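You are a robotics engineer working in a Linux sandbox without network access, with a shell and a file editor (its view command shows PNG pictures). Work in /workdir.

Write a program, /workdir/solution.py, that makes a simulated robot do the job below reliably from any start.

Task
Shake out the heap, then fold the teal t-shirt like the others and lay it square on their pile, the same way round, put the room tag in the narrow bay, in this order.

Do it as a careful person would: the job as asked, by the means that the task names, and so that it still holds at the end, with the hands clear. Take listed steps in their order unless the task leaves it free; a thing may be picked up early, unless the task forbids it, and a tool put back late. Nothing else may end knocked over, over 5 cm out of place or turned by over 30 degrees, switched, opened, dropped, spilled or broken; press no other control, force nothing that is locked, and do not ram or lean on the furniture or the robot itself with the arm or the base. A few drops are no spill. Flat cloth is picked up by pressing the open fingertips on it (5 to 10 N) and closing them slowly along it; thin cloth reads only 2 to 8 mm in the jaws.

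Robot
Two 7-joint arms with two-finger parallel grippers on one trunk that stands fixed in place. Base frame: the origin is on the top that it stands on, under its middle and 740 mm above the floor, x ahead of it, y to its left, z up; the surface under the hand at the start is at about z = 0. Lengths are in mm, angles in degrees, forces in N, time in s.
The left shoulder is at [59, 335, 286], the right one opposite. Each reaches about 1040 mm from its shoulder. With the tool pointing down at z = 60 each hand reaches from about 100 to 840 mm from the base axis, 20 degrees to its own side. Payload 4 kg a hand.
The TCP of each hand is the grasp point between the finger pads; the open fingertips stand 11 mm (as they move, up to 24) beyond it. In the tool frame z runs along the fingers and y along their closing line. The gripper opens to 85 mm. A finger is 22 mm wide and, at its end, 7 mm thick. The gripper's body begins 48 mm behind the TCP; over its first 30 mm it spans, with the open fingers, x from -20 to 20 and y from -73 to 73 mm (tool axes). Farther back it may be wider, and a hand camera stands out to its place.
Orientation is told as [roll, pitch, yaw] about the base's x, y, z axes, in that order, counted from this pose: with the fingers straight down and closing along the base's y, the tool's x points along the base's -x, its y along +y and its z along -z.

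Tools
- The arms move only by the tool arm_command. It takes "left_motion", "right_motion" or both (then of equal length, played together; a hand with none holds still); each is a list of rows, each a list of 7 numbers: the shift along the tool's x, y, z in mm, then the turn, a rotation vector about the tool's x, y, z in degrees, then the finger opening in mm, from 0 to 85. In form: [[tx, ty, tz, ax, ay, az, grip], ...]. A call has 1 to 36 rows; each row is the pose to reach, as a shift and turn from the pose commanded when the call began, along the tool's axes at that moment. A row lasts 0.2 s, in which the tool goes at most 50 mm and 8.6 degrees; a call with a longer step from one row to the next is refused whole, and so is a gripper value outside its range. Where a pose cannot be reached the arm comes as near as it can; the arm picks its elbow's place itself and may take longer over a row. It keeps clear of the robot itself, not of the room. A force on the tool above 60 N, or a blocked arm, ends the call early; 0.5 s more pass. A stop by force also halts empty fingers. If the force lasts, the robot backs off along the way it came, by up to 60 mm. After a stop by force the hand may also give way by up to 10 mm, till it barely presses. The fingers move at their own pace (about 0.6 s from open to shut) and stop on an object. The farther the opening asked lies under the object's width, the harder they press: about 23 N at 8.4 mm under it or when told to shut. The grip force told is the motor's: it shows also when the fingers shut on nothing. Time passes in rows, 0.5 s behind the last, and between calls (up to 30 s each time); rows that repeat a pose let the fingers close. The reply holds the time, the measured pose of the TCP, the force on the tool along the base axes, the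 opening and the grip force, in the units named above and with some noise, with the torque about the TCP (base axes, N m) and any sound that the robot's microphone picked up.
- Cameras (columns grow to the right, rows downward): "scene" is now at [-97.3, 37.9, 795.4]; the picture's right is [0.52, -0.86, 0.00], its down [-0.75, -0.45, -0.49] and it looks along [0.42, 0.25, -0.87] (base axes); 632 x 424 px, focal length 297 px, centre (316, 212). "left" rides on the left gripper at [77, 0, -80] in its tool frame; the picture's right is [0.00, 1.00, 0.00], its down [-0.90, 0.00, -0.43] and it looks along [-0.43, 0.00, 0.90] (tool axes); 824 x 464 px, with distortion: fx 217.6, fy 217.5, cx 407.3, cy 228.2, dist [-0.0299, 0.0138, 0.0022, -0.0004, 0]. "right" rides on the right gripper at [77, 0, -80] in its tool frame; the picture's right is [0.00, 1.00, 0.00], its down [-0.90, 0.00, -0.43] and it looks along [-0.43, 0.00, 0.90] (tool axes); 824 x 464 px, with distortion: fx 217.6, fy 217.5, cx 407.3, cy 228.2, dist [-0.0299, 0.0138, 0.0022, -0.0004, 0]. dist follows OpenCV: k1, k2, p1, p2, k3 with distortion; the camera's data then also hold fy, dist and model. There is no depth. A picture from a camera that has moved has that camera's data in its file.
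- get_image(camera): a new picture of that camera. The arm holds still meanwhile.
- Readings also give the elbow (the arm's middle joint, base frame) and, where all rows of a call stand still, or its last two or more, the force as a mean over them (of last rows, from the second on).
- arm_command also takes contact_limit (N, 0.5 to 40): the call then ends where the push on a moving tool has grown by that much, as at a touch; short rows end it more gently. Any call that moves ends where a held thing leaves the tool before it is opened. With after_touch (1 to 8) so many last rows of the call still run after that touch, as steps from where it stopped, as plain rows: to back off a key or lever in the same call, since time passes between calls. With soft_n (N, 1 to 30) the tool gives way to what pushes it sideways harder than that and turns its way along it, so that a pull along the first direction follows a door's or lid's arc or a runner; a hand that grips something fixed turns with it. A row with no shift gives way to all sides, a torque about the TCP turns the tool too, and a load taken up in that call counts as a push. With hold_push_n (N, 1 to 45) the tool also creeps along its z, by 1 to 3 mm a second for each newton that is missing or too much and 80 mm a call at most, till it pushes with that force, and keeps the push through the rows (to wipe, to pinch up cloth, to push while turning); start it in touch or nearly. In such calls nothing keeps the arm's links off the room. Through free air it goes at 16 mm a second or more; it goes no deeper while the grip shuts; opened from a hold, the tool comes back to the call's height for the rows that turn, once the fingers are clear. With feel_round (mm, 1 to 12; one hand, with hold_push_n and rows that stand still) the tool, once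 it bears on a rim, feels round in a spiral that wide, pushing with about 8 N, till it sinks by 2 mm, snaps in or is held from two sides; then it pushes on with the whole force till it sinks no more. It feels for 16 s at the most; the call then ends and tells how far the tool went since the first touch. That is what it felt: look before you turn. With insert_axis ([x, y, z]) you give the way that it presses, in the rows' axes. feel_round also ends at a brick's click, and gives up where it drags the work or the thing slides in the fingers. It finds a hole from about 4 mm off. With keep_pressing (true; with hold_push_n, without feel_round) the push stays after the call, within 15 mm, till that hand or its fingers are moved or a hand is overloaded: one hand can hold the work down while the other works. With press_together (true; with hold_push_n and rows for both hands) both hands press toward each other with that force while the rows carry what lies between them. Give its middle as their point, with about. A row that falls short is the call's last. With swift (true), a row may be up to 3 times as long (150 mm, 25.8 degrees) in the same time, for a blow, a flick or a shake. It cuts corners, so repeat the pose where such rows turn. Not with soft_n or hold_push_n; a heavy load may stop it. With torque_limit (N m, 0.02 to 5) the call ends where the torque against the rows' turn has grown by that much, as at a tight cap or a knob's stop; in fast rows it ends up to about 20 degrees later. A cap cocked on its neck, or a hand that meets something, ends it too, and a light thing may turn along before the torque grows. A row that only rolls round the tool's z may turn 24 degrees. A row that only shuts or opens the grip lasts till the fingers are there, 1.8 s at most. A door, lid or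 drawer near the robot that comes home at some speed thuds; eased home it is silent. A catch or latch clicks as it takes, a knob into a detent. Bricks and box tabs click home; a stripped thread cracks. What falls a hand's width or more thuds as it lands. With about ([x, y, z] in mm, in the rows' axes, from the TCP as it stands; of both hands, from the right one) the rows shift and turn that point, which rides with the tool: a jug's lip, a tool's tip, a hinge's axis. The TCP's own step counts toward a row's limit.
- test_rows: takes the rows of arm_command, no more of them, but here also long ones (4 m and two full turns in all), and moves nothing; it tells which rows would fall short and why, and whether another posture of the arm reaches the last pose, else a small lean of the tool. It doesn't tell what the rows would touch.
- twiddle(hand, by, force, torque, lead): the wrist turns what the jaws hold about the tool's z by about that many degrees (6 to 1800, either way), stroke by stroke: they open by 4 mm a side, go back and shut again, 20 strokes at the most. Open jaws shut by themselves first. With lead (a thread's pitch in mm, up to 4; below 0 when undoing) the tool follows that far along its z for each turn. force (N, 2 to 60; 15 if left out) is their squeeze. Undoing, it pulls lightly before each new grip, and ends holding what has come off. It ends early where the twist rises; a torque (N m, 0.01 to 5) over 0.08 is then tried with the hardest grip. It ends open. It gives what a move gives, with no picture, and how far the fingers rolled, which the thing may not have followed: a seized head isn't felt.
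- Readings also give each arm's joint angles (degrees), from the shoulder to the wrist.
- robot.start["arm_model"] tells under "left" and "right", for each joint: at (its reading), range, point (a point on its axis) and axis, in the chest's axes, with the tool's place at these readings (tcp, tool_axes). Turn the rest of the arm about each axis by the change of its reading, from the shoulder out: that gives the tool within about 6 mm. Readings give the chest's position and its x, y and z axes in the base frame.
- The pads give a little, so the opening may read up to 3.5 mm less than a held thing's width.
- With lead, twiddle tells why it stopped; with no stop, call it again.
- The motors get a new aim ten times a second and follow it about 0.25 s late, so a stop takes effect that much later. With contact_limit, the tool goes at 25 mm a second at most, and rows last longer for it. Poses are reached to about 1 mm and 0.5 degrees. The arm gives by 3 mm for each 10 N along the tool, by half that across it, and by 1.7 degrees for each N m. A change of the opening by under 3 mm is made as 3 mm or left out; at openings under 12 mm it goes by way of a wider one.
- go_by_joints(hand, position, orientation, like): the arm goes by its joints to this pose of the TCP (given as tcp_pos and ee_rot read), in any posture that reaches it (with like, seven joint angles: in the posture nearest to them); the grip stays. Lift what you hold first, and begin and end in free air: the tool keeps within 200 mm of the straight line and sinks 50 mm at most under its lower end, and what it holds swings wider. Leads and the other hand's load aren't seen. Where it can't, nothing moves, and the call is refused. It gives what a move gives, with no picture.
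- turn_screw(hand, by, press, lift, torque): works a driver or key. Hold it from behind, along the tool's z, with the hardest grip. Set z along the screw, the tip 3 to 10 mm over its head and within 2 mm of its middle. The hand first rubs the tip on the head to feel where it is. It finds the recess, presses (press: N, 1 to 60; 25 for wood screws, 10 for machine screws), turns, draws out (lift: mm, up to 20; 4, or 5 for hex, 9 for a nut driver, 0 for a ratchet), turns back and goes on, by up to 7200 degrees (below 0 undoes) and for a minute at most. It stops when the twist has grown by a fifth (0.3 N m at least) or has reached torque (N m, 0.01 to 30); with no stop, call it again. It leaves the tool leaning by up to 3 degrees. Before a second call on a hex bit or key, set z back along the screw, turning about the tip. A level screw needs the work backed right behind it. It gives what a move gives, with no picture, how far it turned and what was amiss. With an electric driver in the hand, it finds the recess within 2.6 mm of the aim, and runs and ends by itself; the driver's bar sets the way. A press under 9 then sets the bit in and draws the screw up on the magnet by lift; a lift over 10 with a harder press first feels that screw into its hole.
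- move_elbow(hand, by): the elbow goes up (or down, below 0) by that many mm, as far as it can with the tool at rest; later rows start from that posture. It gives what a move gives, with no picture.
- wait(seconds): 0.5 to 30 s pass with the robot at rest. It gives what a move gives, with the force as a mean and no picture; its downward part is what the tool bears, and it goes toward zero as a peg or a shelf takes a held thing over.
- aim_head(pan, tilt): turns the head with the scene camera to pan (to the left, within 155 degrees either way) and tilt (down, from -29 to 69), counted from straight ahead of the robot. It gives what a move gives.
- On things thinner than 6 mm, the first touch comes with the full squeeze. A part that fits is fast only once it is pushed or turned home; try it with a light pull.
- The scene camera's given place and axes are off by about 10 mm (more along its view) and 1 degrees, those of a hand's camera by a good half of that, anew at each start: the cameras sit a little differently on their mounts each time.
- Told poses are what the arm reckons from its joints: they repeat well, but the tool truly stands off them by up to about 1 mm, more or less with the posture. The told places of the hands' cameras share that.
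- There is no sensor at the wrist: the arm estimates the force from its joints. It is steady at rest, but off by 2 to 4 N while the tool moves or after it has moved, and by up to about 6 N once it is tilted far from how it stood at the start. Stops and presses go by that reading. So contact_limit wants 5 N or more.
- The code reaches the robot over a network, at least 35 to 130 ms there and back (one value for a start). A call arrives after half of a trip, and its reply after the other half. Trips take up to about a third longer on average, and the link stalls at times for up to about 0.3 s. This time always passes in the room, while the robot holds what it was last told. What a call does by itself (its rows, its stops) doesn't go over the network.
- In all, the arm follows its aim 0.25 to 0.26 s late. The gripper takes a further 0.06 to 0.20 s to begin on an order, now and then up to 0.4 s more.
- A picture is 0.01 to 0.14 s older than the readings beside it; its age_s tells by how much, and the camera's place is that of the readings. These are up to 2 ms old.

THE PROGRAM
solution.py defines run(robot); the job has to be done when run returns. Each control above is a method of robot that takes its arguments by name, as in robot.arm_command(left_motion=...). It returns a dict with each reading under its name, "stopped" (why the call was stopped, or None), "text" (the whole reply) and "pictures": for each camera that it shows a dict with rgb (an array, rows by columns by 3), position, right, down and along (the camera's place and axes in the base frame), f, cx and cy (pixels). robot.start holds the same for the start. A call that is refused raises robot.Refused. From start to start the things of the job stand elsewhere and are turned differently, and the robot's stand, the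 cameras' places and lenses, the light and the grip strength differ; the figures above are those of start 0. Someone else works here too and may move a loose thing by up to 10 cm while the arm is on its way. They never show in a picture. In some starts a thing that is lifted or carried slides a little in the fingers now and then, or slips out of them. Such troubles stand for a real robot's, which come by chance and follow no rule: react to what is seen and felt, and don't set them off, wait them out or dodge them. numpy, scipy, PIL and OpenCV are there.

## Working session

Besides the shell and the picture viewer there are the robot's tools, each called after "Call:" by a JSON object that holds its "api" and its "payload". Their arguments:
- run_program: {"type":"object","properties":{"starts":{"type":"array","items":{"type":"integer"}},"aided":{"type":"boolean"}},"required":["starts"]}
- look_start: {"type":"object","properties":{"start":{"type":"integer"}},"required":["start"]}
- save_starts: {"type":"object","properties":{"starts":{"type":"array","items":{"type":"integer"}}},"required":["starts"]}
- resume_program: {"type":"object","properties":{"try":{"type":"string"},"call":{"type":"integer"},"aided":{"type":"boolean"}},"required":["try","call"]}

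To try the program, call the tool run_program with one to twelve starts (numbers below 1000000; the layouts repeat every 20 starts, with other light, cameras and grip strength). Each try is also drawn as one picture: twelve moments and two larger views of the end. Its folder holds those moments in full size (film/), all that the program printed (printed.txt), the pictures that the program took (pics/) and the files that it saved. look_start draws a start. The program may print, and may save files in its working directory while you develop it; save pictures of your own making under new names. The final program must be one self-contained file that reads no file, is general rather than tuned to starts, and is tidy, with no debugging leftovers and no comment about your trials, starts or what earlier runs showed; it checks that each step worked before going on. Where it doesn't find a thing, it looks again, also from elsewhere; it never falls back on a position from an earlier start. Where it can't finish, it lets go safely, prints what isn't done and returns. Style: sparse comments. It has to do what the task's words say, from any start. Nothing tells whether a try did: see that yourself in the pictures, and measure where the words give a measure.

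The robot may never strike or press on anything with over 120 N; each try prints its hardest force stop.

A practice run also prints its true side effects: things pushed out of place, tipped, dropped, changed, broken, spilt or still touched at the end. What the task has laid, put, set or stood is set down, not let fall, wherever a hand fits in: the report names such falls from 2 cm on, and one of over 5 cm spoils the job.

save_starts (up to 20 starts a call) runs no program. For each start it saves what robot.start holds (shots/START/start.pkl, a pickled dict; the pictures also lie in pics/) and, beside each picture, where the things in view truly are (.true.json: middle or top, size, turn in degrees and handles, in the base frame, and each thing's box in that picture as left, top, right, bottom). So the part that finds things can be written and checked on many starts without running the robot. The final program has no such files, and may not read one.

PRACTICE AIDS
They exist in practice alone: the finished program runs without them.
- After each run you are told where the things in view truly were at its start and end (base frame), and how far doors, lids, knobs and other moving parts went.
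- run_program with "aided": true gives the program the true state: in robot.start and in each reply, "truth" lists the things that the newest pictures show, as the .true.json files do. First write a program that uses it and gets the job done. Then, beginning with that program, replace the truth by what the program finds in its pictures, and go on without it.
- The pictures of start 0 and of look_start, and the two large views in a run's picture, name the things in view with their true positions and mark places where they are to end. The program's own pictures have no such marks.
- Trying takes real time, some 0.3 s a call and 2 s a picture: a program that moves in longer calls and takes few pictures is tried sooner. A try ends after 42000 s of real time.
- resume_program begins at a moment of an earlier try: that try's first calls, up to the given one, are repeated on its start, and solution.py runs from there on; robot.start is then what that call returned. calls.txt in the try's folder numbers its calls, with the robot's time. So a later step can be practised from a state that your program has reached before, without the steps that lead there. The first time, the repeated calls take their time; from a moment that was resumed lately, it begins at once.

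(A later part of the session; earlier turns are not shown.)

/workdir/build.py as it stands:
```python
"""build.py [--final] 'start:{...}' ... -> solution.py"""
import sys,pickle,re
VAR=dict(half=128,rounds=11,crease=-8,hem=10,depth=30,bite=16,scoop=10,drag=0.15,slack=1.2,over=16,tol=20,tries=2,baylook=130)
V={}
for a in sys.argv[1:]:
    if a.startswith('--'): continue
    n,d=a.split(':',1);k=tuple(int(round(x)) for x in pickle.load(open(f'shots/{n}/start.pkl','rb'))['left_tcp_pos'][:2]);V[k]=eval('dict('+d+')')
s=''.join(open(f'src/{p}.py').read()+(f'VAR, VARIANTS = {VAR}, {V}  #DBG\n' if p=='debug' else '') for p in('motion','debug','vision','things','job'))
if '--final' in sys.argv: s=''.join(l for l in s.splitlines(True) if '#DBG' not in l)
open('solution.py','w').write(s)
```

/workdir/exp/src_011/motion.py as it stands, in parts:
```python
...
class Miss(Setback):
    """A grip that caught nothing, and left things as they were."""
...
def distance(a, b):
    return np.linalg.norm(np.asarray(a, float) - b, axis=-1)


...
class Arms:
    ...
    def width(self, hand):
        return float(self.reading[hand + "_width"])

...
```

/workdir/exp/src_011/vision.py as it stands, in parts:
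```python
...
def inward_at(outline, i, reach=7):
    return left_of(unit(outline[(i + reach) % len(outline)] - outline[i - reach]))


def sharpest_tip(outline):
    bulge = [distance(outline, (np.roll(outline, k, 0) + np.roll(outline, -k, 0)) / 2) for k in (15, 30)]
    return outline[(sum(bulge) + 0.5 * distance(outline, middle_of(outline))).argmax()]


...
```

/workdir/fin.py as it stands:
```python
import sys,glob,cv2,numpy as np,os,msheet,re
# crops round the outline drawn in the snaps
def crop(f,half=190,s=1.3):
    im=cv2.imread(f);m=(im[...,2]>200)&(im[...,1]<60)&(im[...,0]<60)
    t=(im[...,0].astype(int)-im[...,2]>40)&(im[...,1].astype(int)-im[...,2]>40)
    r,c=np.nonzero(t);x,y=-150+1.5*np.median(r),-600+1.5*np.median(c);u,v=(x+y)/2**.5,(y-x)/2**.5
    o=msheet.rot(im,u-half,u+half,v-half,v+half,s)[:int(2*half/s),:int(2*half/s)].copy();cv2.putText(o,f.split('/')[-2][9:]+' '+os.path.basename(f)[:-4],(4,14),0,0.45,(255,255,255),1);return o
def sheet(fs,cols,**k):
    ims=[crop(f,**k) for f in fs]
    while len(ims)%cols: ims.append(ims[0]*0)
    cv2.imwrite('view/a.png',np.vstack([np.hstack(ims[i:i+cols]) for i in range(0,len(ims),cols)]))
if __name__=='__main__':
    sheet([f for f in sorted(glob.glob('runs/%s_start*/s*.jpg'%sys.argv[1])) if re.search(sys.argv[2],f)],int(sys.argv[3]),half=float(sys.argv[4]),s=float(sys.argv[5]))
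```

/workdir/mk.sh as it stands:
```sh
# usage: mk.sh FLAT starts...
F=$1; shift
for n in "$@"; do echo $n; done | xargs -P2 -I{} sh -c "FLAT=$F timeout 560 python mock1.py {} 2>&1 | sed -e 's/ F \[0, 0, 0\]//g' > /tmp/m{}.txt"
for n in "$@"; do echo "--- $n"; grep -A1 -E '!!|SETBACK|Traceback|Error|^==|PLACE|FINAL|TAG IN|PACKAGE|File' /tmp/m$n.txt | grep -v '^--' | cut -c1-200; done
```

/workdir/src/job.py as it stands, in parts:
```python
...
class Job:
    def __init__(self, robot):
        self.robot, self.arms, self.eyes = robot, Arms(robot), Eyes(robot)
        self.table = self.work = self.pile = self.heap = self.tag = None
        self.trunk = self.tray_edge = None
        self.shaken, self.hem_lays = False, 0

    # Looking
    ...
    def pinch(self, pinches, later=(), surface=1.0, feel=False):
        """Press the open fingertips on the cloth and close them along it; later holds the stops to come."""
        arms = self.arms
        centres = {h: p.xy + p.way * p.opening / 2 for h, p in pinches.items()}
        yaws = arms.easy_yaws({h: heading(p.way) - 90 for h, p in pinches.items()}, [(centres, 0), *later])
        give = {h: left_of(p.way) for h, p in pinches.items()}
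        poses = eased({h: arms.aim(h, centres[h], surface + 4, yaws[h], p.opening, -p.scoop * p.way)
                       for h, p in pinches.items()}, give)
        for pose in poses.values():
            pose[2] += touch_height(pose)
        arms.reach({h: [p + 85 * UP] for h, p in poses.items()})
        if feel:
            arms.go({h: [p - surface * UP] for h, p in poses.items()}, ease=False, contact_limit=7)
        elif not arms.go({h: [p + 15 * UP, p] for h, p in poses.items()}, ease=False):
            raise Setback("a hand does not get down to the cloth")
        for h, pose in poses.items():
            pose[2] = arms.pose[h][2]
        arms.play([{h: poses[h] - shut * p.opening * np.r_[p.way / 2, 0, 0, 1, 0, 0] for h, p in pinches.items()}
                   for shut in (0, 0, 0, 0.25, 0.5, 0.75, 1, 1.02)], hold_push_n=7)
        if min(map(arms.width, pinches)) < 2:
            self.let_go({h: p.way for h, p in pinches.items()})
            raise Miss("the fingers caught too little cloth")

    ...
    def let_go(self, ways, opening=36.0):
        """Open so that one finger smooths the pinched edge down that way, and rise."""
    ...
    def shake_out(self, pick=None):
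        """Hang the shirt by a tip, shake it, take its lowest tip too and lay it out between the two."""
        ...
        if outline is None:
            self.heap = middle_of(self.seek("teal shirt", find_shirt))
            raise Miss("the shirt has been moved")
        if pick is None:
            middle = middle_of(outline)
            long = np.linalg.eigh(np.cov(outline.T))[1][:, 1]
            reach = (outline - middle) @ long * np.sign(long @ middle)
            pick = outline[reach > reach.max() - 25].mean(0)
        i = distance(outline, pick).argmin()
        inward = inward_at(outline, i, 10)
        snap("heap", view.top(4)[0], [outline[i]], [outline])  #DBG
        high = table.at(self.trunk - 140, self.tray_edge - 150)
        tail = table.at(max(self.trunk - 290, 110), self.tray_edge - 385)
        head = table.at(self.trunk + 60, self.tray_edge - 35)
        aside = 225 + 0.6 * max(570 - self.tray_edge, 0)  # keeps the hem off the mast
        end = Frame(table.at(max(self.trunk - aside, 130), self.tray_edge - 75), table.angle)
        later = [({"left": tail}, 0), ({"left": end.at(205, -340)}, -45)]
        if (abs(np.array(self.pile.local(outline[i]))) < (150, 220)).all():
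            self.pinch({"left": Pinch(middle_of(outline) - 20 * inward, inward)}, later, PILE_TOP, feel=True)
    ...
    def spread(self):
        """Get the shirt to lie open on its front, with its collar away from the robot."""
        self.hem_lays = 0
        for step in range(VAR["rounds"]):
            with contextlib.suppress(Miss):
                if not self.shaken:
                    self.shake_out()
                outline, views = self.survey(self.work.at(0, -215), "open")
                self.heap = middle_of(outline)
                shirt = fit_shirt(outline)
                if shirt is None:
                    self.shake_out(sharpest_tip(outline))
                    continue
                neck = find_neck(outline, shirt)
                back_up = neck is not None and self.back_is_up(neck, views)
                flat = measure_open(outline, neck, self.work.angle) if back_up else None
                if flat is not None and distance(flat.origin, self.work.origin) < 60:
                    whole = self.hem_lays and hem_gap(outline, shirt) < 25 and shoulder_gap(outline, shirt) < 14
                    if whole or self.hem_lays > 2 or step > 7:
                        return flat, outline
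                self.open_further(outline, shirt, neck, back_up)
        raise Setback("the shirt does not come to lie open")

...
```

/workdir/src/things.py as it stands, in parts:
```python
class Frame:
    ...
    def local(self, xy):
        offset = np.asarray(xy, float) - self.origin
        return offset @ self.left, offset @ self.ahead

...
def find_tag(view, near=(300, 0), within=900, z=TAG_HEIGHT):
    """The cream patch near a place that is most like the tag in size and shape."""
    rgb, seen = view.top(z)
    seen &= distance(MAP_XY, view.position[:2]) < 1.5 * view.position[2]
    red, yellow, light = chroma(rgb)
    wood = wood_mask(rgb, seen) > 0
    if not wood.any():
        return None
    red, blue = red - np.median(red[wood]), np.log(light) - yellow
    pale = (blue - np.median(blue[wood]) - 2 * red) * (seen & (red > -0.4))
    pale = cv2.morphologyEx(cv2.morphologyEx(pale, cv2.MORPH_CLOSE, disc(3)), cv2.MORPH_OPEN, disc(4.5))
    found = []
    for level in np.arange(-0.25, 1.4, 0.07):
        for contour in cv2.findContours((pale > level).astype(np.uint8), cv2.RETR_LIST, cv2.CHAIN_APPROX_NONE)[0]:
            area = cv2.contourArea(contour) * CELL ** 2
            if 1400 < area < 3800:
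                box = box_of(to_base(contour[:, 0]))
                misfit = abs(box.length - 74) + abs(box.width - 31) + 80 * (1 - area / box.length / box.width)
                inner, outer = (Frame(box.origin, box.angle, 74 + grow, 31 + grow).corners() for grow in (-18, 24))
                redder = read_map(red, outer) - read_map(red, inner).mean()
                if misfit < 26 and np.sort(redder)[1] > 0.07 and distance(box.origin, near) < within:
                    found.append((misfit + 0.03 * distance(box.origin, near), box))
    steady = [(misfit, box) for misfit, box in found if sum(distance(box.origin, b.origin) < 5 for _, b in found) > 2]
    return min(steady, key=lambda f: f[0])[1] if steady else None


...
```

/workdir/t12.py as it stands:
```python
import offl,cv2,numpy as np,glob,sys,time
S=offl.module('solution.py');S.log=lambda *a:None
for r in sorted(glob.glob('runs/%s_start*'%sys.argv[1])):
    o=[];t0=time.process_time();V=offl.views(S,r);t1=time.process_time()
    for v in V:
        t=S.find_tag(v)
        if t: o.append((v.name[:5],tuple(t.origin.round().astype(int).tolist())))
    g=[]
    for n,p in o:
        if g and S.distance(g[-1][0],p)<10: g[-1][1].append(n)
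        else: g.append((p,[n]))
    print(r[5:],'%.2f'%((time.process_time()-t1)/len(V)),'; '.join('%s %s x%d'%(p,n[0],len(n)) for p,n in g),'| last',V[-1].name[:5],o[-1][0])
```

```bash
cd /workdir && sed -i "167s/.*/        S.find_bay=lambda v,g,*a:S.Frame(m.T['narrow bay']['top'][:2],m.T['narrow bay']['yaw']+90)/" mock1.py && sed -n 172,182p mock1.py | cut -c1-220; python build.py '14:tries=1,rounds=2' '13:tries=1,rounds=2'; sh mk.sh "" 14 13 | cut -c1-220
```

```text
        F=os.environ.get('FLAT')
        if F:
            ls=S.Job.lay_by
            def flat(job,state='open'):
                r=c.rest.copy();o=job.work.at(0,-195);z=np.ones(len(r));job.shaken=True
                if state=='flap': k=r[:,1]>80;r[k,1]=160-r[k,1];z[k]=3;o=job.table.at(max(job.trunk-225,130)+45,job.tray_edge-75-80)
                if state=='near': r[:,1]*=-1;o=job.work.at(-35,17-224)
                c.x=np.c_[o+r[:,1:]*dirn(46)-r[:,:1]*dirn(136),z];c.v*=0
            def lay(job,o,h,length,end): ls(job,o,h,length,end);flat(job,'open' if length<390 else 'near')
            S.Job.lay_by=lay
            if F in '23': S.Job.shake_out=lambda job,*a:flat(job,'open' if F=='2' else 'flap')
--- 14
PLACE trunk 485 tray 466 top 424.0
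MOVE 11 {'swift': True} t=9.3 miss 0 r [330, -560, 290, -90, -6, 5] w 85.0 q[-12,14,37,92,-8,85,140] 
  !!SHORT left 7 8 [ 634.  -67. -718.] 261 9 0 [ 36. 124.  15.   7. -17.  40.  13.]
MOVE 8 {'hold_push_n': 7} t=94.9 miss 497 l [581, -34, -489, -225, 7, -5] w 0.1 q[36,124,15,7,-17,40,13] 
SETBACK the shirt does not come to lie open
MOVE 3  t=98.1 miss 0 l [568, -47, -427, -225, 7, -5] w 50.0 q[40,107,10,39,-19,26,19] r [330, -560, 290, -90, -6, 5] w 60.0 q[-6,15,45,92,-9,85,142] 
SETBACK the tag is not where it was
MOVE 3  t=121.5 miss 0 l [242, -131, 115, -231, 0, 0] w 85.0 q[74,35,10,91,-7,55,-12] r [330, -560, 290, -90, -6, 5] w 70.0 q[-6,15,45,92,-9,85,142] 
SETBACK the room tag is nowhere to be seen
MOVE 3  t=147.6 miss 0 l [194, -236, 280, -257, 0, 0] w 85.0 q[77,39,1,50,-1,90,1] r [330, -560, 290, -90, -6, 5] w 80.0 q[-6,15,45,92,-9,85,142] 
SETBACK the room tag is nowhere to be seen
MOVE 3  t=173.8 miss 0 l [194, -236, 280, -257, 0, 0] w 85.0 q[76,39,-2,50,1,90,-1] r [330, -560, 290, -90, -6, 5] w 85.0 q[-6,15,45,92,-9,85,142] 
SETBACK the tag is not where it was
MOVE 3  t=199.6 miss 0 l [244, -129, 115, -231, 0, 0] w 85.0 q[68,35,0,91,0,54,-17] r [330, -560, 290, -90, -6, 5] w 85.0 q[-6,15,45,92,-9,85,142] 
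SETBACK the room tag is nowhere to be seen
MOVE 3  t=225.7 miss 0 l [194, -236, 280, -257, 0, 0] w 85.0 q[73,40,-8,50,5,91,-3] r [330, -560, 290, -90, -6, 5] w 85.0 q[-6,15,45,92,-9,85,142] 
SETBACK the tag is not where it was
MOVE 3  t=251.5 miss 0 l [244, -129, 115, -231, 0, 0] w 85.0 q[65,35,-5,91,3,54,-20] r [330, -560, 290, -90, -6, 5] w 85.0 q[-6,15,45,92,-9,85,142] 
SETBACK the tag is not where it was
MOVE 3  t=277.3 miss 0 l [244, -129, 115, -231, 0, 0] w 85.0 q[64,35,-6,91,4,54,-20] r [330, -560, 290, -90, -6, 5] w 85.0 q[-6,15,45,92,-9,85,142] 
SETBACK the tag is not where it was
MOVE 3  t=303.1 miss 0 l [244, -129, 115, -231, 0, 0] w 85.0 q[63,35,-7,91,5,54,-21] r [330, -560, 290, -90, -6, 5] w 85.0 q[-6,15,45,92,-9,85,142] 
== start 14 t 307 awake 54
--- 13
PLACE trunk 485 tray 465 top 423.0
MOVE 11 {'swift': True} t=9.5 miss 0 r [330, -560, 290, -90, -6, 5] w 85.0 q[-11,15,38,92,-8,85,140] 
SETBACK the shirt does not come to lie open
MOVE 3  t=124.0 miss 0 l [358, 194, 67, -285, 0, 0] w 60.0 q[-6,30,-41,125,33,36,46] r [601, -50, 67, -45, 0, 0] w 60.0 q[33,52,13,66,-12,63,115] 
SETBACK the tag is not where it was
MOVE 3  t=148.0 miss 0 l [242, -132, 115, -227, 0, 0] w 85.0 q[70,35,2,91,-2,55,-20] r [330, -560, 290, -90, -6, 5] w 70.0 q[-11,15,38,92,-8,85,140] 
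SETBACK the room tag is nowhere to be seen
MOVE 3  t=174.2 miss 0 l [194, -236, 280, -257, 0, 0] w 85.0 q[74,40,-6,50,4,91,-2] r [330, -560, 290, -90, -6, 5] w 80.0 q[-11,15,38,92,-8,85,140] 
SETBACK the room tag is nowhere to be seen
MOVE 3  t=200.3 miss 0 l [194, -236, 280, -257, 0, 0] w 85.0 q[73,40,-9,50,6,91,-3] r [330, -560, 290, -90, -6, 5] w 85.0 q[-11,15,38,92,-8,85,140] 
SETBACK the room tag is nowhere to be seen
MOVE 3  t=226.4 miss 0 l [194, -236, 280, -257, 0, 0] w 85.0 q[72,40,-11,50,7,91,-4] r [330, -560, 290, -90, -6, 5] w 85.0 q[-11,15,38,92,-8,85,140] 
SETBACK the room tag is nowhere to be seen
MOVE 3  t=252.6 miss 0 l [194, -236, 280, -257, 0, 0] w 85.0 q[71,40,-13,50,9,91,-5] r [330, -560, 290, -90, -6, 5] w 85.0 q[-11,15,38,92,-8,85,140] 
SETBACK the room tag is nowhere to be seen
MOVE 3  t=278.7 miss 0 l [194, -236, 280, -257, 0, 0] w 85.0 q[70,40,-16,50,10,91,-5] r [330, -560, 290, -90, -6, 5] w 85.0 q[-11,15,38,92,-8,85,140] 
SETBACK the room tag is nowhere to be seen
MOVE 3  t=304.9 miss 0 l [194, -236, 280, -257, 0, 0] w 85.0 q[70,41,-17,50,11,91,-6] r [330, -560, 290, -90, -6, 5] w 85.0 q[-11,15,38,92,-8,85,140] 
SETBACK the room tag is nowhere to be seen
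MOVE 3  t=331.0 miss 0 l [194, -236, 280, -257, 0, 0] w 85.0 q[69,41,-19,50,12,91,-7] r [330, -560, 290, -90, -6, 5] w 85.0 q[-11,15,38,92,-8,85,140] 
== start 13 t 335 awake 80
```

```bash
cd /workdir && python - <<'E'
p='src/job.py';s=open(p).read()
def rep(a,b,n=1):
    global s
    assert s.count(a)==n,(a,s.count(a))
    s=s.replace(a,b)
rep('''        self.shaken, self.hem_lays = False, 0
''','''        self.shaken, self.hem_lays, self.missed = False, 0, []
''')
rep('''        i = distance(outline, pick).argmin()
        inward = inward_at(outline, i, 10)
''','''        misses = sum(distance(outline, place) < 45 for place in self.missed)
        i = (distance(outline, pick) + 999 * ((misses > 1) | (table.local(outline)[0] < 35))).argmin()
        inward = inward_at(outline, i, 10)
''')
rep('''            self.let_go({h: p.way for h, p in pinches.items()})
            raise Miss("the fingers caught too little cloth")''','''            self.missed += [centres[h] for h in pinches if arms.width(h) < 2]
            self.let_go({h: p.way for h, p in pinches.items()})
            raise Miss("the fingers caught too little cloth")
        self.missed = []''')
rep('''                if shirt is None:
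                    self.shake_out(sharpest_tip(outline))''','''                if shirt is None or len(self.missed) > 2:
                    self.shake_out(sharpest_tip(outline))''')
open(p,'w').write(s)
E
python build.py '2:spoil="strip"' '4:spoil="pile"'; sh mk.sh 3 5 | cut -c1-160 | tail -8; cp -r src exp/src_012
```

```text
MOVE 3  t=344.4 miss 0 l [194, -236, 280, -257, 0, 0] w 85.0 q[73,40,-8,50,5,91,-3] r [330, -560, 290, -90, -6, 5] w 85.0 q[-12,14,37,92,-8,85,140] 
SETBACK the room tag is nowhere to be seen
MOVE 3  t=367.6 miss 0 l [194, -236, 280, -257, 0, 0] w 85.0 q[73,40,-9,50,6,91,-3] r [330, -560, 290, -90, -6, 5] w 85.0 q[-12,14,37,92,-8,85,140] 
SETBACK the room tag is nowhere to be seen
MOVE 3  t=390.8 miss 0 l [194, -236, 280, -257, 0, 0] w 85.0 q[72,40,-10,50,6,91,-3] r [330, -560, 290, -90, -6, 5] w 85.0 q[-12,14,37,92,-8,85,140] 
SETBACK the room tag is nowhere to be seen
MOVE 3  t=414.0 miss 0 l [194, -236, 280, -257, 0, 0] w 85.0 q[72,40,-11,50,7,91,-4] r [330, -560, 290, -90, -6, 5] w 85.0 q[-12,14,37,92,-8,85,140] 
== start 5 t 418 awake 99
```

```bash
cd /workdir && grep -nE 'SETBACK|TAG|FINAL|PACKAGE' /tmp/m5.txt | cut -c1-140 | head -20; grep -n -i "tag" mock1.py | cut -c1-240
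```

```text
124:PACKAGE [262.  31.] 48.2 228 167 x -88.0 86.0 full 0.94
152:PACKAGE [616. 381.] 669.5 234 189 x -104.0 105.0 full 0.93
153:FINAL beyond (left right collar fold) [ 2. 20. -4. 14.] box [ -6. -10.] -2.6
171:PACKAGE [613. 373.] 672.4 233 200 x -113.0 109.0 full 0.94
172:FINAL beyond (left right collar fold) [ 21.  11. -10.  18.] box [  2. -14.] 0.4
180:TAG (array([ 131.6, -194.6]), 45, 74, 33)
194:TAG IN BAY None
195:SETBACK the tag does not lie in the narrow bay
218:TAG (array([682.8, 257.2]), 43, 74, 31)
231:TAG IN BAY None
232:SETBACK the tag does not lie in the narrow bay
242:TAG (array([683. , 256.1]), 42, 74, 31)
245:TAG (array([683.7, 256.1]), 42, 76, 32)
258:TAG IN BAY None
259:SETBACK the tag does not lie in the narrow bay
269:TAG (array([682.1, 256.2]), 42, 76, 32)
272:TAG (array([683.8, 256.4]), 42, 76, 32)
285:TAG IN BAY None
286:SETBACK the tag does not lie in the narrow bay
310:SETBACK the room tag is nowhere to be seen
49:        s.w={'left':85.,'right':85.};s.t=0;s.swept={h:set() for h in s.w};s.tagheld=None;s.edge=EDGE[n];s.awake=0;s.drop=None;s.warn={}
60:        for k,c in(('folded red t-shirt',(170,35,35)),('folded yellow t-shirt',(230,190,45)),('red tape gun',(200,60,25)),('room tag',(240,225,170))):
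98:            w=max(s.w[h],0.1 if held is None else 2.4);w=max(w,s.tagheld[1]) if s.tagheld and s.tagheld[0]==h else w
114:            t=s.T['room tag'];g=(np.array(t['centre'])-p)@R;e=np.r_[dirn(t['yaw']),0];ww=75*abs(e@R[:,1])+32*abs(np.cross([0,0,1],e)@R[:,1])
115:            if s.tagheld and s.tagheld[0]==h:
116:                cen=p+R@s.tagheld[2];e=R@s.tagheld[3];t.update(centre=cen.tolist(),yaw=np.degrees(np.arctan2(e[1],e[0])),foot_top_z=[cen[2]-8.5,cen[2]+8.5])
117:                if w>s.tagheld[1]: s.tagheld=None;print('  MOCK tag let go',cen.round(),round(t['yaw']),'bay',s.T['narrow bay']);t['foot_top_z']=[max(z,19) for z in t['foot_top_z']] if cen[2]>12 else t['foot_top_z']
118:            elif not s.tagheld and abs(g[0])<24 and abs(g[1])<45 and -10<g[2]<30 and w<ww: g[1]=0;s.tagheld=(h,ww,g,e@R)
```

```bash
cd /workdir && sed -n 188,197p /tmp/m5.txt | cut -c1-200; sed -n 52,72p mock1.py | cut -c1-260
```

```text
MOVE 2  t=235.5 miss 0 l [684, 255, 24, -228, 0, 0] w 75.5 q[8,57,2,62,-2,61,43] 
MOVE 1 {'contact_limit': 6} t=236.5 miss 0 l [685, 255, -1, -228, 0, 0] w 75.5 q[8,59,2,63,-2,58,43] 
  MOCK tag let go [684. 256.  13.] 43 bay {'name': 'narrow bay', 'top': [703.0, 272.0, 6.0], 'size': [212.0, 54.0], 'yaw': 42.0}
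MOVE 5  t=238.3 miss 0 l [685, 255, 89, -228, 0, 0] w 85.0 q[8,53,3,59,-2,68,43] 
MOVE 2  t=239.5 miss 0 l [685, 255, 150, -228, 0, 0] w 85.0 q[8,50,3,53,-2,77,42] 
TRUTH left [[590, 426, 49], [566, 393, 49], [611, 379, 49], [654, 389, 49], [532, 437, 49]] 0 97.0 [[585.0, 620.0, 8.0], [565.0, 708.0, 2.0], [344.0, 679.0, 3.0], [360.0, 624.0, 4.0]]
TAG IN BAY None
SETBACK the tag does not lie in the narrow bay
MOVE 3  t=241.0 miss 0 l [684, 255, 150, -228, 0, 0] w 85.0 q[8,50,3,53,-2,77,42] r [330, -560, 290, -90, -6, 5] w 50.0 q[-12,14,37,92,-8,85,140] 
MOVE 1  t=242.0 miss 0 l [685, 255, 180, -228, 0, 0] w 85.0 q[8,49,3,50,-2,81,42] r [330, -560, 290, -90, -6, 5] w 50.0 q[-12,14,37,92,-8,85,140] 
        a,b=g(1.5,9),g(3,3);s.tex=np.clip(np.array([205,155,105.])*(1+.05*a/a.std()+.03*b/b.std())[...,None],0,255).astype(np.uint8)
        c=s.cloth=Cloth();H=np.array(s.T['teal t-shirt']['centre'][:2]);own=np.array(s.T['teal t-shirt']['own_corners'])[:,:2]
        e=(own[2]-own[3])/np.linalg.norm(own[2]-own[3]);f=np.array([-e[1],e[0]]);r=c.rest
        px=r[:,0]*.47;py=r[:,1]*.25-15*(abs(r[:,0])>150)
        c.x=np.c_[H+px[:,None]*e+py[:,None]*f,16+13*np.sin(r[:,0]/9)*np.sin(r[:,1]/7.3)*(abs(r[:,0])<170)];c.calm=9;c.floor=s.height
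        s.start=dict(s.start);s.start['pictures']={k:s.render(k) for k in s.start['pictures']};s.start['truth']=s.truth()
    def boxes(s):
        T=s.T;t=T['washing tray'];b=T['narrow bay'];out=[(t['centre'][:2],t['size'][:2],t['yaw'],0,18,(190,125,70)),(b['top'][:2],b['size'],b['yaw'],17,18,(165,105,58))]
        for k,c in(('folded red t-shirt',(170,35,35)),('folded yellow t-shirt',(230,190,45)),('red tape gun',(200,60,25)),('room tag',(240,225,170))):
            if k in T: t=T[k];out.append((t['centre'][:2],t['size'][:2],t['yaw'],*t['foot_top_z'],c))
        return out
    def height(s,x):
        z=np.ones(len(x))
        for c,sz,yaw,z0,z1,_ in s.boxes()[:4]:
            d=dirn(yaw);q=x[:,:2]-c;m=(abs(q@d)<sz[0]/2)&(abs(q@[-d[1],d[0]])<sz[1]/2);z[m]=np.maximum(z[m],z1+1)
        z[(x[:,1]-x[:,0])/2**.5<s.edge]=-740
        return z
    def truth(s):
        c=s.cloth;t=s.T['teal t-shirt'];t.update(centre=c.x.mean(0).round().tolist(),own_corners=c.x[c.own].round().tolist(),neck=c.x[c.neck].round().tolist(),top_z=c.x[:,2].max().round(),lies_open=0)
        return [dict(t) for t in s.T.values()]
    def render(s,cam):
```

```bash
cd /workdir && sed -n 160,171p mock1.py | cut -c1-200; python - <<'E'
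s=open('mock1.py').read()
if 'ONLYTAG' not in s:
    s=s.replace("        F=os.environ.get('FLAT')\n","""        if os.environ.get('ONLYTAG'):
            S.Job.do_shirt=lambda j:None;ft=S.find_tag
            def ft2(v,*a):
                r=ft(v,*a)
                if len(a)==3: pickle.dump((v.camera,v.picture,a),open('/tmp/tagv.pkl','wb'))
                return r
            S.find_tag=ft2
        F=os.environ.get('FLAT')
""")
    open('mock1.py','w').write(s)
E
ONLYTAG=1 timeout 200 python mock1.py 5 2>&1 | grep -E 'TAG|SETB|==|Error' | head
```

```text
    for n in map(int,sys.argv[1:]):
        d=os.environ['MOCK']=f'/tmp/mock{n}';shutil.rmtree(d,True);os.makedirs(d)
        spec=importlib.util.spec_from_file_location('s',os.environ.get('SOL','solution.py'));S=importlib.util.module_from_spec(spec);spec.loader.exec_module(S)
        m=Mock(n)
        if os.environ.get('DROP'): h,t=os.environ['DROP'].split(',');m.drop=(h,float(t))
        c=m.cloth;near=lambda p:int(np.argmin(np.linalg.norm(c.rest-p,axis=1)));nl,nr=near((-60,192)),near((60,192))
        S.front_seam=lambda v,neck:0.3 if (c.x[nl,:2]-c.x[nr,:2])@neck.left>0 else 1.3
        S.find_bay=lambda v,g,*a:S.Frame(m.T['narrow bay']['top'][:2],m.T['narrow bay']['yaw']+90)
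        fp=S.find_pile
        def pile(v):
            p=fp(v);return p and S.Frame(p.origin,p.angle+180*(abs(S.wrap(p.angle-135))>90),218,181)
        S.find_pile=pile
TAG (array([ 132., -195.]), 45, 74, 34)
TAG IN BAY (array([25.,  1.]), 1)
== start 5 t 33 awake 0
```

```bash
cd /workdir && python - <<'E'
p='src/things.py';s=open(p).read()
def rep(a,b,n=1):
    global s
    assert s.count(a)==n,(a,s.count(a))
    s=s.replace(a,b)
rep('''                if misfit < 26 and np.sort(redder)[1] > 0.07 and distance(box.origin, near) < within:
''','''                stands_out = (redder > 0.07).sum() + 0.5 * (redder < -0.4).sum() >= 3  # from wood, or beside the shirt
                if misfit < 26 and stands_out and distance(box.origin, near) < within:
''')
open(p,'w').write(s)
E
python build.py '2:spoil="strip"' '4:spoil="pile"'; python t12.py 011 | cut -c1-150; cp -r src/* exp/src_012/
```

```text
011_start0 0.10 (128, -155) 000_s x6; (639, 294) 163_l x1 | last 163_l 163_l
011_start1 0.12 (142, -195) 000_s x13; (661, 235) 168_l x1 | last 168_l 168_l
011_start12 0.10 (220, -271) 000_r x8; (716, 169) 150_l x1 | last 150_l 150_l
011_start14 0.10 (156, -323) 000_s x5; (197, -187) 103_s x2; (657, 128) 119_l x1 | last 119_l 119_l
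011_start18 0.11 (168, -234) 000_r x8; (730, 241) 143_l x1 | last 143_l 143_l
011_start3 0.11 (165, -227) 000_s x6; (173, -190) 134_s x4; (684, 208) 163_l x1 | last 163_l 163_l
011_start5 0.10 (131, -194) 000_s x5; (671, 241) 106_l x1 | last 106_l 106_l
011_start6 0.10 (227, -285) 000_r x7; (722, 194) 165_l x1 | last 165_l 165_l
011_start7 0.10 (221, -272) 000_r x13; (711, 163) 145_l x23 | last 228_l 228_l
```

Call:
{"api": "run_program", "payload": {"starts": [5,6,7,13,14,18,2,4,8,9], "aided": true}}

```text
start 5: the program ran to its end; ended at 249 s after 135 calls; force stops 0; side effects: none; picture: runs/012_start5/film.png
truly, at the start (base frame, mm): teal t-shirt middle [465.0, 664.0, 32.0], its own corners (two of the hem, then the upper outer ends) [[415.0, 603.0, 1.0], [458.0, 661.0, 1.0], [572.0, 634.0, 1.0], [371.0, 675.0, 1.0]], the middle of its top edge [538.0, 711.0, 5.0], 21% lying open; room tag middle [131.0, -194.0, 9.0], turned 46.0 degrees; narrow bay top [703.0, 272.0, 6.0], turned 42.0 degrees; folded yellow t-shirt middle [603.0, 387.0, 37.0], turned 42.0 degrees; folded red t-shirt middle [599.0, 393.0, 16.0], turned 41.0 degrees; washing tray middle [619.0, 366.0, 9.0], turned 42.0 degrees
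truly, at the end (base frame, mm): teal t-shirt middle [615.0, 380.0, 61.0], its own corners (two of the hem, then the upper outer ends) [[550.0, 406.0, 59.0], [589.0, 437.0, 58.0], [590.0, 452.0, 53.0], [552.0, 382.0, 63.0]], the middle of its top edge [539.0, 458.0, 49.0], 29% lying open; room tag middle [689.0, 260.0, 15.0], turned 43.0 degrees; narrow bay top [706.0, 275.0, 6.0], turned 43.0 degrees; folded yellow t-shirt middle [599.0, 396.0, 37.0], turned 42.0 degrees; folded red t-shirt middle [595.0, 402.0, 16.0], turned 41.0 degrees; washing tray middle [620.0, 368.0, 9.0], turned 43.0 degrees

start 6: the program ran to its end; ended at 208 s after 110 calls; force stops 0; side effects: none; picture: runs/012_start6/film.png
truly, at the start (base frame, mm): teal t-shirt middle [536.0, 598.0, 32.0], its own corners (two of the hem, then the upper outer ends) [[500.0, 527.0, 1.0], [529.0, 594.0, 1.0], [646.0, 590.0, 1.0], [442.0, 589.0, 1.0]], the middle of its top edge [598.0, 659.0, 5.0], 21% lying open; room tag middle [228.0, -285.0, 9.0], turned 51.0 degrees; narrow bay top [757.0, 221.0, 6.0], turned 40.0 degrees; red tape gun middle [373.0, 720.0, 29.0], turned 45.0 degrees; folded yellow t-shirt middle [659.0, 339.0, 37.0], turned 41.0 degrees; folded red t-shirt middle [656.0, 346.0, 16.0], turned 40.0 degrees
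truly, at the end (base frame, mm): teal t-shirt middle [670.0, 321.0, 62.0], its own corners (two of the hem, then the upper outer ends) [[583.0, 368.0, 56.0], [619.0, 391.0, 60.0], [660.0, 389.0, 57.0], [683.0, 241.0, 65.0]], the middle of its top edge [590.0, 387.0, 53.0], 27% lying open; room tag middle [740.0, 205.0, 15.0], turned 41.0 degrees; narrow bay top [757.0, 221.0, 6.0], turned 40.0 degrees; folded yellow t-shirt middle [660.0, 339.0, 37.0], turned 41.0 degrees; folded red t-shirt middle [656.0, 346.0, 16.0], turned 40.0 degrees; washing tray middle [675.0, 317.0, 9.0], turned 40.0 degrees

start 7: the program ran to its end; ended at 216 s after 112 calls; force stops 0; side effects: none; picture: runs/012_start7/film.png
truly, at the start (base frame, mm): teal t-shirt middle [532.0, 611.0, 32.0], its own corners (two of the hem, then the upper outer ends) [[479.0, 552.0, 1.0], [525.0, 608.0, 1.0], [637.0, 575.0, 1.0], [439.0, 627.0, 1.0]], the middle of its top edge [608.0, 653.0, 5.0], 21% lying open; room tag middle [221.0, -273.0, 9.0], turned 40.0 degrees; narrow bay top [749.0, 190.0, 6.0], turned 37.0 degrees; red tape gun middle [373.0, 720.0, 29.0], turned 45.0 degrees; folded yellow t-shirt middle [660.0, 315.0, 37.0], turned 37.0 degrees; folded red t-shirt middle [659.0, 324.0, 16.0], turned 36.0 degrees; washing tray middle [674.0, 292.0, 9.0], turned 37.0 degrees
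truly, at the end (base frame, mm): teal t-shirt middle [669.0, 303.0, 62.0], its own corners (two of the hem, then the upper outer ends) [[613.0, 350.0, 56.0], [646.0, 364.0, 58.0], [713.0, 349.0, 65.0], [611.0, 303.0, 57.0]], the middle of its top edge [607.0, 389.0, 49.0], 27% lying open; room tag middle [727.0, 174.0, 15.0], turned 37.0 degrees; narrow bay top [749.0, 190.0, 6.0], turned 37.0 degrees; folded yellow t-shirt middle [660.0, 315.0, 37.0], turned 37.0 degrees; folded red t-shirt middle [659.0, 324.0, 16.0], turned 36.0 degrees; washing tray middle [674.0, 292.0, 9.0], turned 37.0 degrees

start 13: the program ran to its end; ended at 295 s after 166 calls; force stops 0; side effects: none; picture: runs/012_start13/film.png
truly, at the start (base frame, mm): teal t-shirt middle [459.0, 553.0, 32.0], its own corners (two of the hem, then the upper outer ends) [[407.0, 493.0, 1.0], [452.0, 551.0, 1.0], [564.0, 519.0, 1.0], [366.0, 568.0, 1.0]], the middle of its top edge [534.0, 597.0, 5.0], 21% lying open; room tag middle [161.0, -336.0, 9.0], turned 43.0 degrees; narrow bay top [675.0, 133.0, 6.0], turned 36.0 degrees; folded yellow t-shirt middle [587.0, 258.0, 37.0], turned 37.0 degrees; red tape gun middle [303.0, 650.0, 29.0], turned 45.0 degrees; folded red t-shirt middle [587.0, 267.0, 16.0], turned 35.0 degrees; washing tray middle [601.0, 235.0, 9.0], turned 36.0 degrees
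truly, at the end (base frame, mm): teal t-shirt middle [597.0, 252.0, 61.0], its own corners (two of the hem, then the upper outer ends) [[522.0, 303.0, 57.0], [563.0, 306.0, 59.0], [596.0, 291.0, 56.0], [554.0, 243.0, 56.0]], the middle of its top edge [524.0, 324.0, 50.0], 27% lying open; room tag middle [161.0, -336.0, 9.0], turned 43.0 degrees; narrow bay top [684.0, 144.0, 6.0], turned 38.0 degrees; folded yellow t-shirt middle [591.0, 265.0, 37.0], turned 38.0 degrees; folded red t-shirt middle [589.0, 273.0, 16.0], turned 37.0 degrees; washing tray middle [606.0, 244.0, 9.0], turned 38.0 degrees
Not done: putting the tag in the narrow bay, as an arm does not get to its place.

start 14: the program ran to its end; ended at 233 s after 127 calls; force stops 0; side effects: none; picture: runs/012_start14/film.png
truly, at the start (base frame, mm): teal t-shirt middle [472.0, 527.0, 32.0], its own corners (two of the hem, then the upper outer ends) [[428.0, 461.0, 1.0], [466.0, 524.0, 1.0], [581.0, 507.0, 1.0], [378.0, 529.0, 1.0]], the middle of its top edge [541.0, 580.0, 5.0], 20% lying open; room tag middle [160.0, -325.0, 9.0], turned 39.0 degrees; narrow bay top [690.0, 161.0, 6.0], turned 51.0 degrees; red tape gun middle [303.0, 650.0, 29.0], turned 45.0 degrees; folded yellow t-shirt middle [572.0, 258.0, 37.0], turned 52.0 degrees; folded red t-shirt middle [560.0, 260.0, 16.0], turned 51.0 degrees; washing tray middle [591.0, 240.0, 9.0], turned 51.0 degrees
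truly, at the end (base frame, mm): teal t-shirt middle [576.0, 252.0, 61.0], its own corners (two of the hem, then the upper outer ends) [[508.0, 275.0, 55.0], [522.0, 311.0, 63.0], [585.0, 329.0, 58.0], [534.0, 251.0, 56.0]], the middle of its top edge [501.0, 321.0, 49.0], 27% lying open; room tag middle [675.0, 141.0, 15.0], turned 51.0 degrees; narrow bay top [690.0, 161.0, 6.0], turned 51.0 degrees; folded yellow t-shirt middle [572.0, 258.0, 37.0], turned 52.0 degrees; folded red t-shirt middle [560.0, 260.0, 16.0], turned 51.0 degrees; washing tray middle [591.0, 240.0, 9.0], turned 51.0 degrees

start 18: the program ran to its end; ended at 235 s after 121 calls; force stops 0; side effects: none; picture: runs/012_start18/film.png
truly, at the start (base frame, mm): teal t-shirt middle [520.0, 657.0, 32.0], its own corners (two of the hem, then the upper outer ends) [[467.0, 598.0, 1.0], [513.0, 654.0, 1.0], [625.0, 621.0, 1.0], [427.0, 673.0, 1.0]], the middle of its top edge [596.0, 699.0, 5.0], 20% lying open; room tag middle [168.0, -237.0, 9.0], turned 64.0 degrees; narrow bay top [757.0, 273.0, 6.0], turned 52.0 degrees; folded yellow t-shirt middle [637.0, 369.0, 37.0], turned 53.0 degrees; folded red t-shirt middle [625.0, 370.0, 16.0], turned 51.0 degrees; washing tray middle [657.0, 351.0, 9.0], turned 52.0 degrees; red tape gun middle [338.0, 756.0, 29.0], turned 45.0 degrees
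truly, at the end (base frame, mm): teal t-shirt middle [647.0, 366.0, 63.0], its own corners (two of the hem, then the upper outer ends) [[580.0, 384.0, 62.0], [608.0, 431.0, 56.0], [655.0, 425.0, 65.0], [633.0, 379.0, 61.0]], the middle of its top edge [559.0, 424.0, 49.0], 27% lying open; room tag middle [742.0, 254.0, 15.0], turned 52.0 degrees; narrow bay top [757.0, 273.0, 6.0], turned 52.0 degrees; folded yellow t-shirt middle [637.0, 369.0, 37.0], turned 53.0 degrees; folded red t-shirt middle [625.0, 370.0, 16.0], turned 51.0 degrees; washing tray middle [657.0, 351.0, 9.0], turned 52.0 degrees

start 2: the program ran to its end; ended at 681 s after 294 calls; force stops 0; side effects: none; picture: runs/012_start2/film.png
truly, at the start (base frame, mm): teal t-shirt middle [476.0, 676.0, 32.0], its own corners (two of the hem, then the upper outer ends) [[437.0, 607.0, 1.0], [469.0, 673.0, 1.0], [586.0, 665.0, 1.0], [382.0, 672.0, 1.0]], the middle of its top edge [540.0, 735.0, 5.0], 20% lying open; room tag middle [150.0, -216.0, 9.0], turned 20.0 degrees; narrow bay top [700.0, 289.0, 6.0], turned 52.0 degrees; folded yellow t-shirt middle [581.0, 386.0, 37.0], turned 52.0 degrees; folded red t-shirt middle [570.0, 387.0, 16.0], turned 51.0 degrees; red tape gun middle [303.0, 791.0, 29.0], turned 45.0 degrees
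truly, at the end (base frame, mm): teal t-shirt middle [397.0, 135.0, 10.0], its own corners (two of the hem, then the upper outer ends) [[367.0, 73.0, 2.0], [609.0, 50.0, -6.0], [299.0, -55.0, 9.0], [394.0, 227.0, 2.0]], the middle of its top edge [254.0, 155.0, 3.0], 52% lying open; room tag middle [686.0, 269.0, 15.0], turned 52.0 degrees; narrow bay top [700.0, 289.0, 6.0], turned 52.0 degrees; folded yellow t-shirt middle [581.0, 386.0, 37.0], turned 52.0 degrees; folded red t-shirt middle [570.0, 387.0, 16.0], turned 51.0 degrees; washing tray middle [601.0, 368.0, 9.0], turned 52.0 degrees
Not done: folding the shirt and laying it on the pile, as the shirt does not come to lie open.

start 4: the program ran to its end; ended at 595 s after 302 calls; force stops 0; side effects: none; picture: runs/012_start4/film.png
truly, at the start (base frame, mm): teal t-shirt middle [545.0, 629.0, 32.0], its own corners (two of the hem, then the upper outer ends) [[492.0, 570.0, 1.0], [538.0, 627.0, 1.0], [650.0, 593.0, 1.0], [452.0, 645.0, 1.0]], the middle of its top edge [621.0, 671.0, 5.0], 21% lying open; room tag middle [224.0, -286.0, 9.0], turned 52.0 degrees; narrow bay top [766.0, 209.0, 6.0], turned 44.0 degrees; red tape gun middle [373.0, 720.0, 29.0], turned 45.0 degrees; folded yellow t-shirt middle [661.0, 321.0, 37.0], turned 45.0 degrees; folded red t-shirt middle [656.0, 325.0, 16.0], turned 43.0 degrees
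truly, at the end (base frame, mm): teal t-shirt middle [674.0, 305.0, 61.0], its own corners (two of the hem, then the upper outer ends) [[628.0, 341.0, 63.0], [645.0, 368.0, 55.0], [683.0, 348.0, 57.0], [615.0, 293.0, 61.0]], the middle of its top edge [592.0, 383.0, 49.0], 29% lying open; room tag middle [750.0, 191.0, 15.0], turned 44.0 degrees; narrow bay top [766.0, 209.0, 6.0], turned 44.0 degrees; folded yellow t-shirt middle [662.0, 320.0, 37.0], turned 44.0 degrees; folded red t-shirt middle [656.0, 325.0, 16.0], turned 43.0 degrees; washing tray middle [678.0, 300.0, 9.0], turned 44.0 degrees

start 8: the program ran to its end; ended at 238 s after 125 calls; force stops 0; side effects: none; picture: runs/012_start8/film.png
truly, at the start (base frame, mm): teal t-shirt middle [559.0, 626.0, 32.0], its own corners (two of the hem, then the upper outer ends) [[509.0, 564.0, 1.0], [552.0, 623.0, 1.0], [665.0, 596.0, 1.0], [465.0, 637.0, 1.0]], the middle of its top edge [632.0, 673.0, 5.0], 21% lying open; room tag middle [202.0, -259.0, 9.0], turned 34.0 degrees; narrow bay top [778.0, 225.0, 6.0], turned 53.0 degrees; red tape gun middle [373.0, 720.0, 29.0], turned 45.0 degrees
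truly, at the end (base frame, mm): teal t-shirt middle [672.0, 310.0, 61.0], its own corners (two of the hem, then the upper outer ends) [[594.0, 337.0, 57.0], [623.0, 382.0, 61.0], [642.0, 345.0, 58.0], [663.0, 229.0, 57.0]], the middle of its top edge [587.0, 363.0, 52.0], 27% lying open; room tag middle [765.0, 206.0, 15.0], turned 54.0 degrees; narrow bay top [778.0, 225.0, 6.0], turned 53.0 degrees; folded yellow t-shirt middle [657.0, 318.0, 37.0], turned 54.0 degrees; folded red t-shirt middle [645.0, 318.0, 16.0], turned 53.0 degrees; washing tray middle [677.0, 301.0, 9.0], turned 53.0 degrees

start 9: the program ran to its end; ended at 271 s after 130 calls; force stops 0; side effects: none; picture: runs/012_start9/film.png
truly, at the start (base frame, mm): teal t-shirt middle [462.0, 691.0, 32.0], its own corners (two of the hem, then the upper outer ends) [[406.0, 634.0, 1.0], [454.0, 689.0, 1.0], [565.0, 652.0, 1.0], [369.0, 711.0, 1.0]], the middle of its top edge [539.0, 731.0, 5.0], 20% lying open; room tag middle [128.0, -192.0, 9.0], turned 37.0 degrees; narrow bay top [722.0, 295.0, 6.0], turned 51.0 degrees; red tape gun middle [303.0, 791.0, 29.0], turned 45.0 degrees; folded yellow t-shirt middle [605.0, 394.0, 37.0], turned 51.0 degrees; folded red t-shirt middle [594.0, 395.0, 16.0], turned 50.0 degrees; washing tray middle [624.0, 375.0, 9.0], turned 51.0 degrees
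truly, at the end (base frame, mm): teal t-shirt middle [615.0, 385.0, 63.0], its own corners (two of the hem, then the upper outer ends) [[553.0, 405.0, 58.0], [578.0, 443.0, 57.0], [630.0, 449.0, 65.0], [565.0, 366.0, 61.0]], the middle of its top edge [532.0, 450.0, 49.0], 27% lying open; room tag middle [707.0, 276.0, 15.0], turned 51.0 degrees; narrow bay top [722.0, 295.0, 6.0], turned 51.0 degrees; folded yellow t-shirt middle [605.0, 394.0, 37.0], turned 51.0 degrees; folded red t-shirt middle [594.0, 395.0, 16.0], turned 50.0 degrees; washing tray middle [624.0, 375.0, 9.0], turned 51.0 degrees
```

```bash
cd /workdir; python fin.py 012 'final' 6 170 1.1; for d in runs/012_start*; do echo == $d; grep -E 'STRIP|PACKAGE|FINAL|SETBACK|TEXT' $d/log.txt | cut -c1-125 | sed -e 's/beyond (left right collar fold)//' | head -14; done
```

```text
== runs/012_start13
[3029] STRIP [340. -23.] 44.6 434 178
[3346] PACKAGE [ 249. -112.] 43.7 218 177 x -91.0 92.0 full 0.91
[3959] PACKAGE [591. 260.] 308.7 226 196 x -102.0 100.0 full 0.92
[3959] FINAL  [ 8.  4. -4.  3.] box [ 0. -3.] 0.7
TEXT None | t: 215.3 | left hand out of reach, approached as far as the arm can: row 9 (row 9: the arm would meet the other a
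TEXT None | t: 216.1 | left hand out of reach, approached as far as the arm can: row 1 (row 1: the arm would meet the other a
[3981] SETBACK an arm does not get to its place
TEXT None | t: 225.5 | left hand out of reach, approached as far as the arm can: row 9 (row 9: the arm would meet the other a
TEXT None | t: 227.1 | left hand out of reach, approached as far as the arm can: row 1 (row 1: the arm would meet the other a
[4012] SETBACK an arm does not get to its place
TEXT None | t: 235.7 | left hand out of reach, approached as far as the arm can: row 9 (row 9: the arm would meet the other a
TEXT None | t: 236.5 | left hand out of reach, approached as far as the arm can: row 1 (row 1: the arm would meet the other a
[4037] SETBACK an arm does not get to its place
TEXT None | t: 246.5 | left hand out of reach, approached as far as the arm can: row 9 (row 9: the arm would meet the other a
== runs/012_start14
[2545] STRIP [330. -31.] 43.0 431 163
[2878] PACKAGE [ 236. -122.] 45.4 226 166 x -89.0 95.0 full 0.93
[3798] PACKAGE [572. 253.] 318.6 229 184 x -100.0 99.0 full 0.93
[3798] FINAL  [ 2.  8.  1. -0.] box [ 3. -3.] -4.6
TEXT stopped in row 1 (left hand): the force on the tool changed by as much as was asked; the commanded pose now lies on the 
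[3863] SETBACK the tag has been moved
TEXT stopped in row 1 (left hand): the force on the tool changed by as much as was asked; the commanded pose now lies on the 
== runs/012_start18
[2720] STRIP [371.  80.] 43.9 431 171
[3081] PACKAGE [277. -15.] 43.2 218 174 x -90.0 90.0 full 0.91
[3766] PACKAGE [641. 370.] 324.0 227 188 x -98.0 96.0 full 0.94
[3766] FINAL  [ 0.  3. -2.  2.] box [-2. -1.] 0.5
[3807] SETBACK the fingers missed the tag
TEXT stopped in row 1 (left hand): the force on the tool changed by as much as was asked; the commanded pose now lies on the 
== runs/012_start2
[2773] SETBACK spoilt
TEXT stopped in row 3 (left hand): the force on the tool changed by as much as was asked; the commanded pose now lies on the 
[9150] SETBACK the shirt does not come to lie open
== runs/012_start4
[2624] STRIP [400.  33.] 42.3 438 174
[2967] PACKAGE [296. -66.] 40.8 240 172 x -88.0 96.0 full 0.88
[4000] PACKAGE [668. 308.] 317.9 232 196 x -102.0 102.0 full 0.92
[4000] FINAL  [12.  2. -8. 18.] box [  3. -12.] 2.5
[4000] SETBACK the shirt does not lie square on the pile
TEXT stopped in row 3 (left hand): the force on the tool changed by as much as was asked; the commanded pose now lies on the 
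[6689] STRIP [391.  31.] 42.7 435 173
[6814] PACKAGE [287. -66.] 43.8 232 174 x -89.0 90.0 full 0.91
[7083] PACKAGE [666. 312.] 316.0 231 193 x -100.0 100.0 full 0.94
[7083] FINAL  [ 6.  3. -6. 10.] box [ 1. -8.] 0.5
[7103] SETBACK the fingers missed the tag
TEXT stopped in row 1 (left hand): the force on the tool changed by as much as was asked; the commanded pose now lies on the 
[7153] SETBACK the tag does not go down to the bottom
TEXT stopped in row 8 (left hand): the held thing left the tool; the commanded pose is now the measured one | t: 570.3 | left
== runs/012_start5
[2674] STRIP [357. 126.] 45.0 436 172
[3066] PACKAGE [251.  16.] 46.6 245 168 x -91.0 89.0 full 0.88
[3785] PACKAGE [612. 376.] 314.0 244 185 x -95.0 96.0 full 0.91
[3785] FINAL  [ 4. -1. -3. 22.] box [  2. -12.] 0.7
[4152] PACKAGE [609. 385.] 312.6 242 193 x -101.0 101.0 full 0.91
[4152] FINAL  [ 5.  8.  4. 10.] box [-1. -3.] -0.7
TEXT stopped in row 14 (left hand): the held thing left the tool; the commanded pose is now the measured one | t: 222.9 | lef
[4195] SETBACK the load slipped out of the fingers
== runs/012_start6
[2623] STRIP [398.  29.] 46.9 436 169
[2969] PACKAGE [304. -69.] 47.4 230 174 x -89.0 90.0 full 0.88
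[3672] PACKAGE [662. 332.] 313.2 228 190 x -105.0 99.0 full 0.91
[3672] FINAL  [12.  1. -6.  9.] box [ 2. -7.] 1.1
== runs/012_start7
[2650] STRIP [404.  43.] 43.7 428 172
[3019] PACKAGE [310. -49.] 43.4 216 172 x -89.0 90.0 full 0.93
[3736] PACKAGE [662. 309.] 307.8 224 188 x -97.0 97.0 full 0.94
[3736] FINAL  [ 3.  3. -5.  2.] box [-0. -4.] -0.1
TEXT stopped in row 1 (left hand): the force on the tool changed by as much as was asked; the commanded pose now lies on the 
== runs/012_start8
[3036] STRIP [398.  37.] 42.1 432 175
[3390] PACKAGE [305. -51.] 44.2 215 181 x -93.0 92.0 full 0.94
[3947] PACKAGE [668. 317.] 323.8 221 194 x -100.0 101.0 full 0.90
[3947] FINAL  [  1.  12. -10.   3.] box [-4. -7.] -1.1
== runs/012_start9
[3895] STRIP [343. 135.] 45.4 438 176
[4098] PACKAGE [250.  41.] 48.1 224 176 x -92.0 92.0 full 0.93
[4532] PACKAGE [606. 391.] 324.1 224 186 x -95.0 96.0 full 0.94
[4532] FINAL  [ 1. -0. -3.  1.] box [ 1. -3.] 1.4
TEXT stopped in row 1 (left hand): the force on the tool changed by as much as was asked; the commanded pose now lies on the 
```

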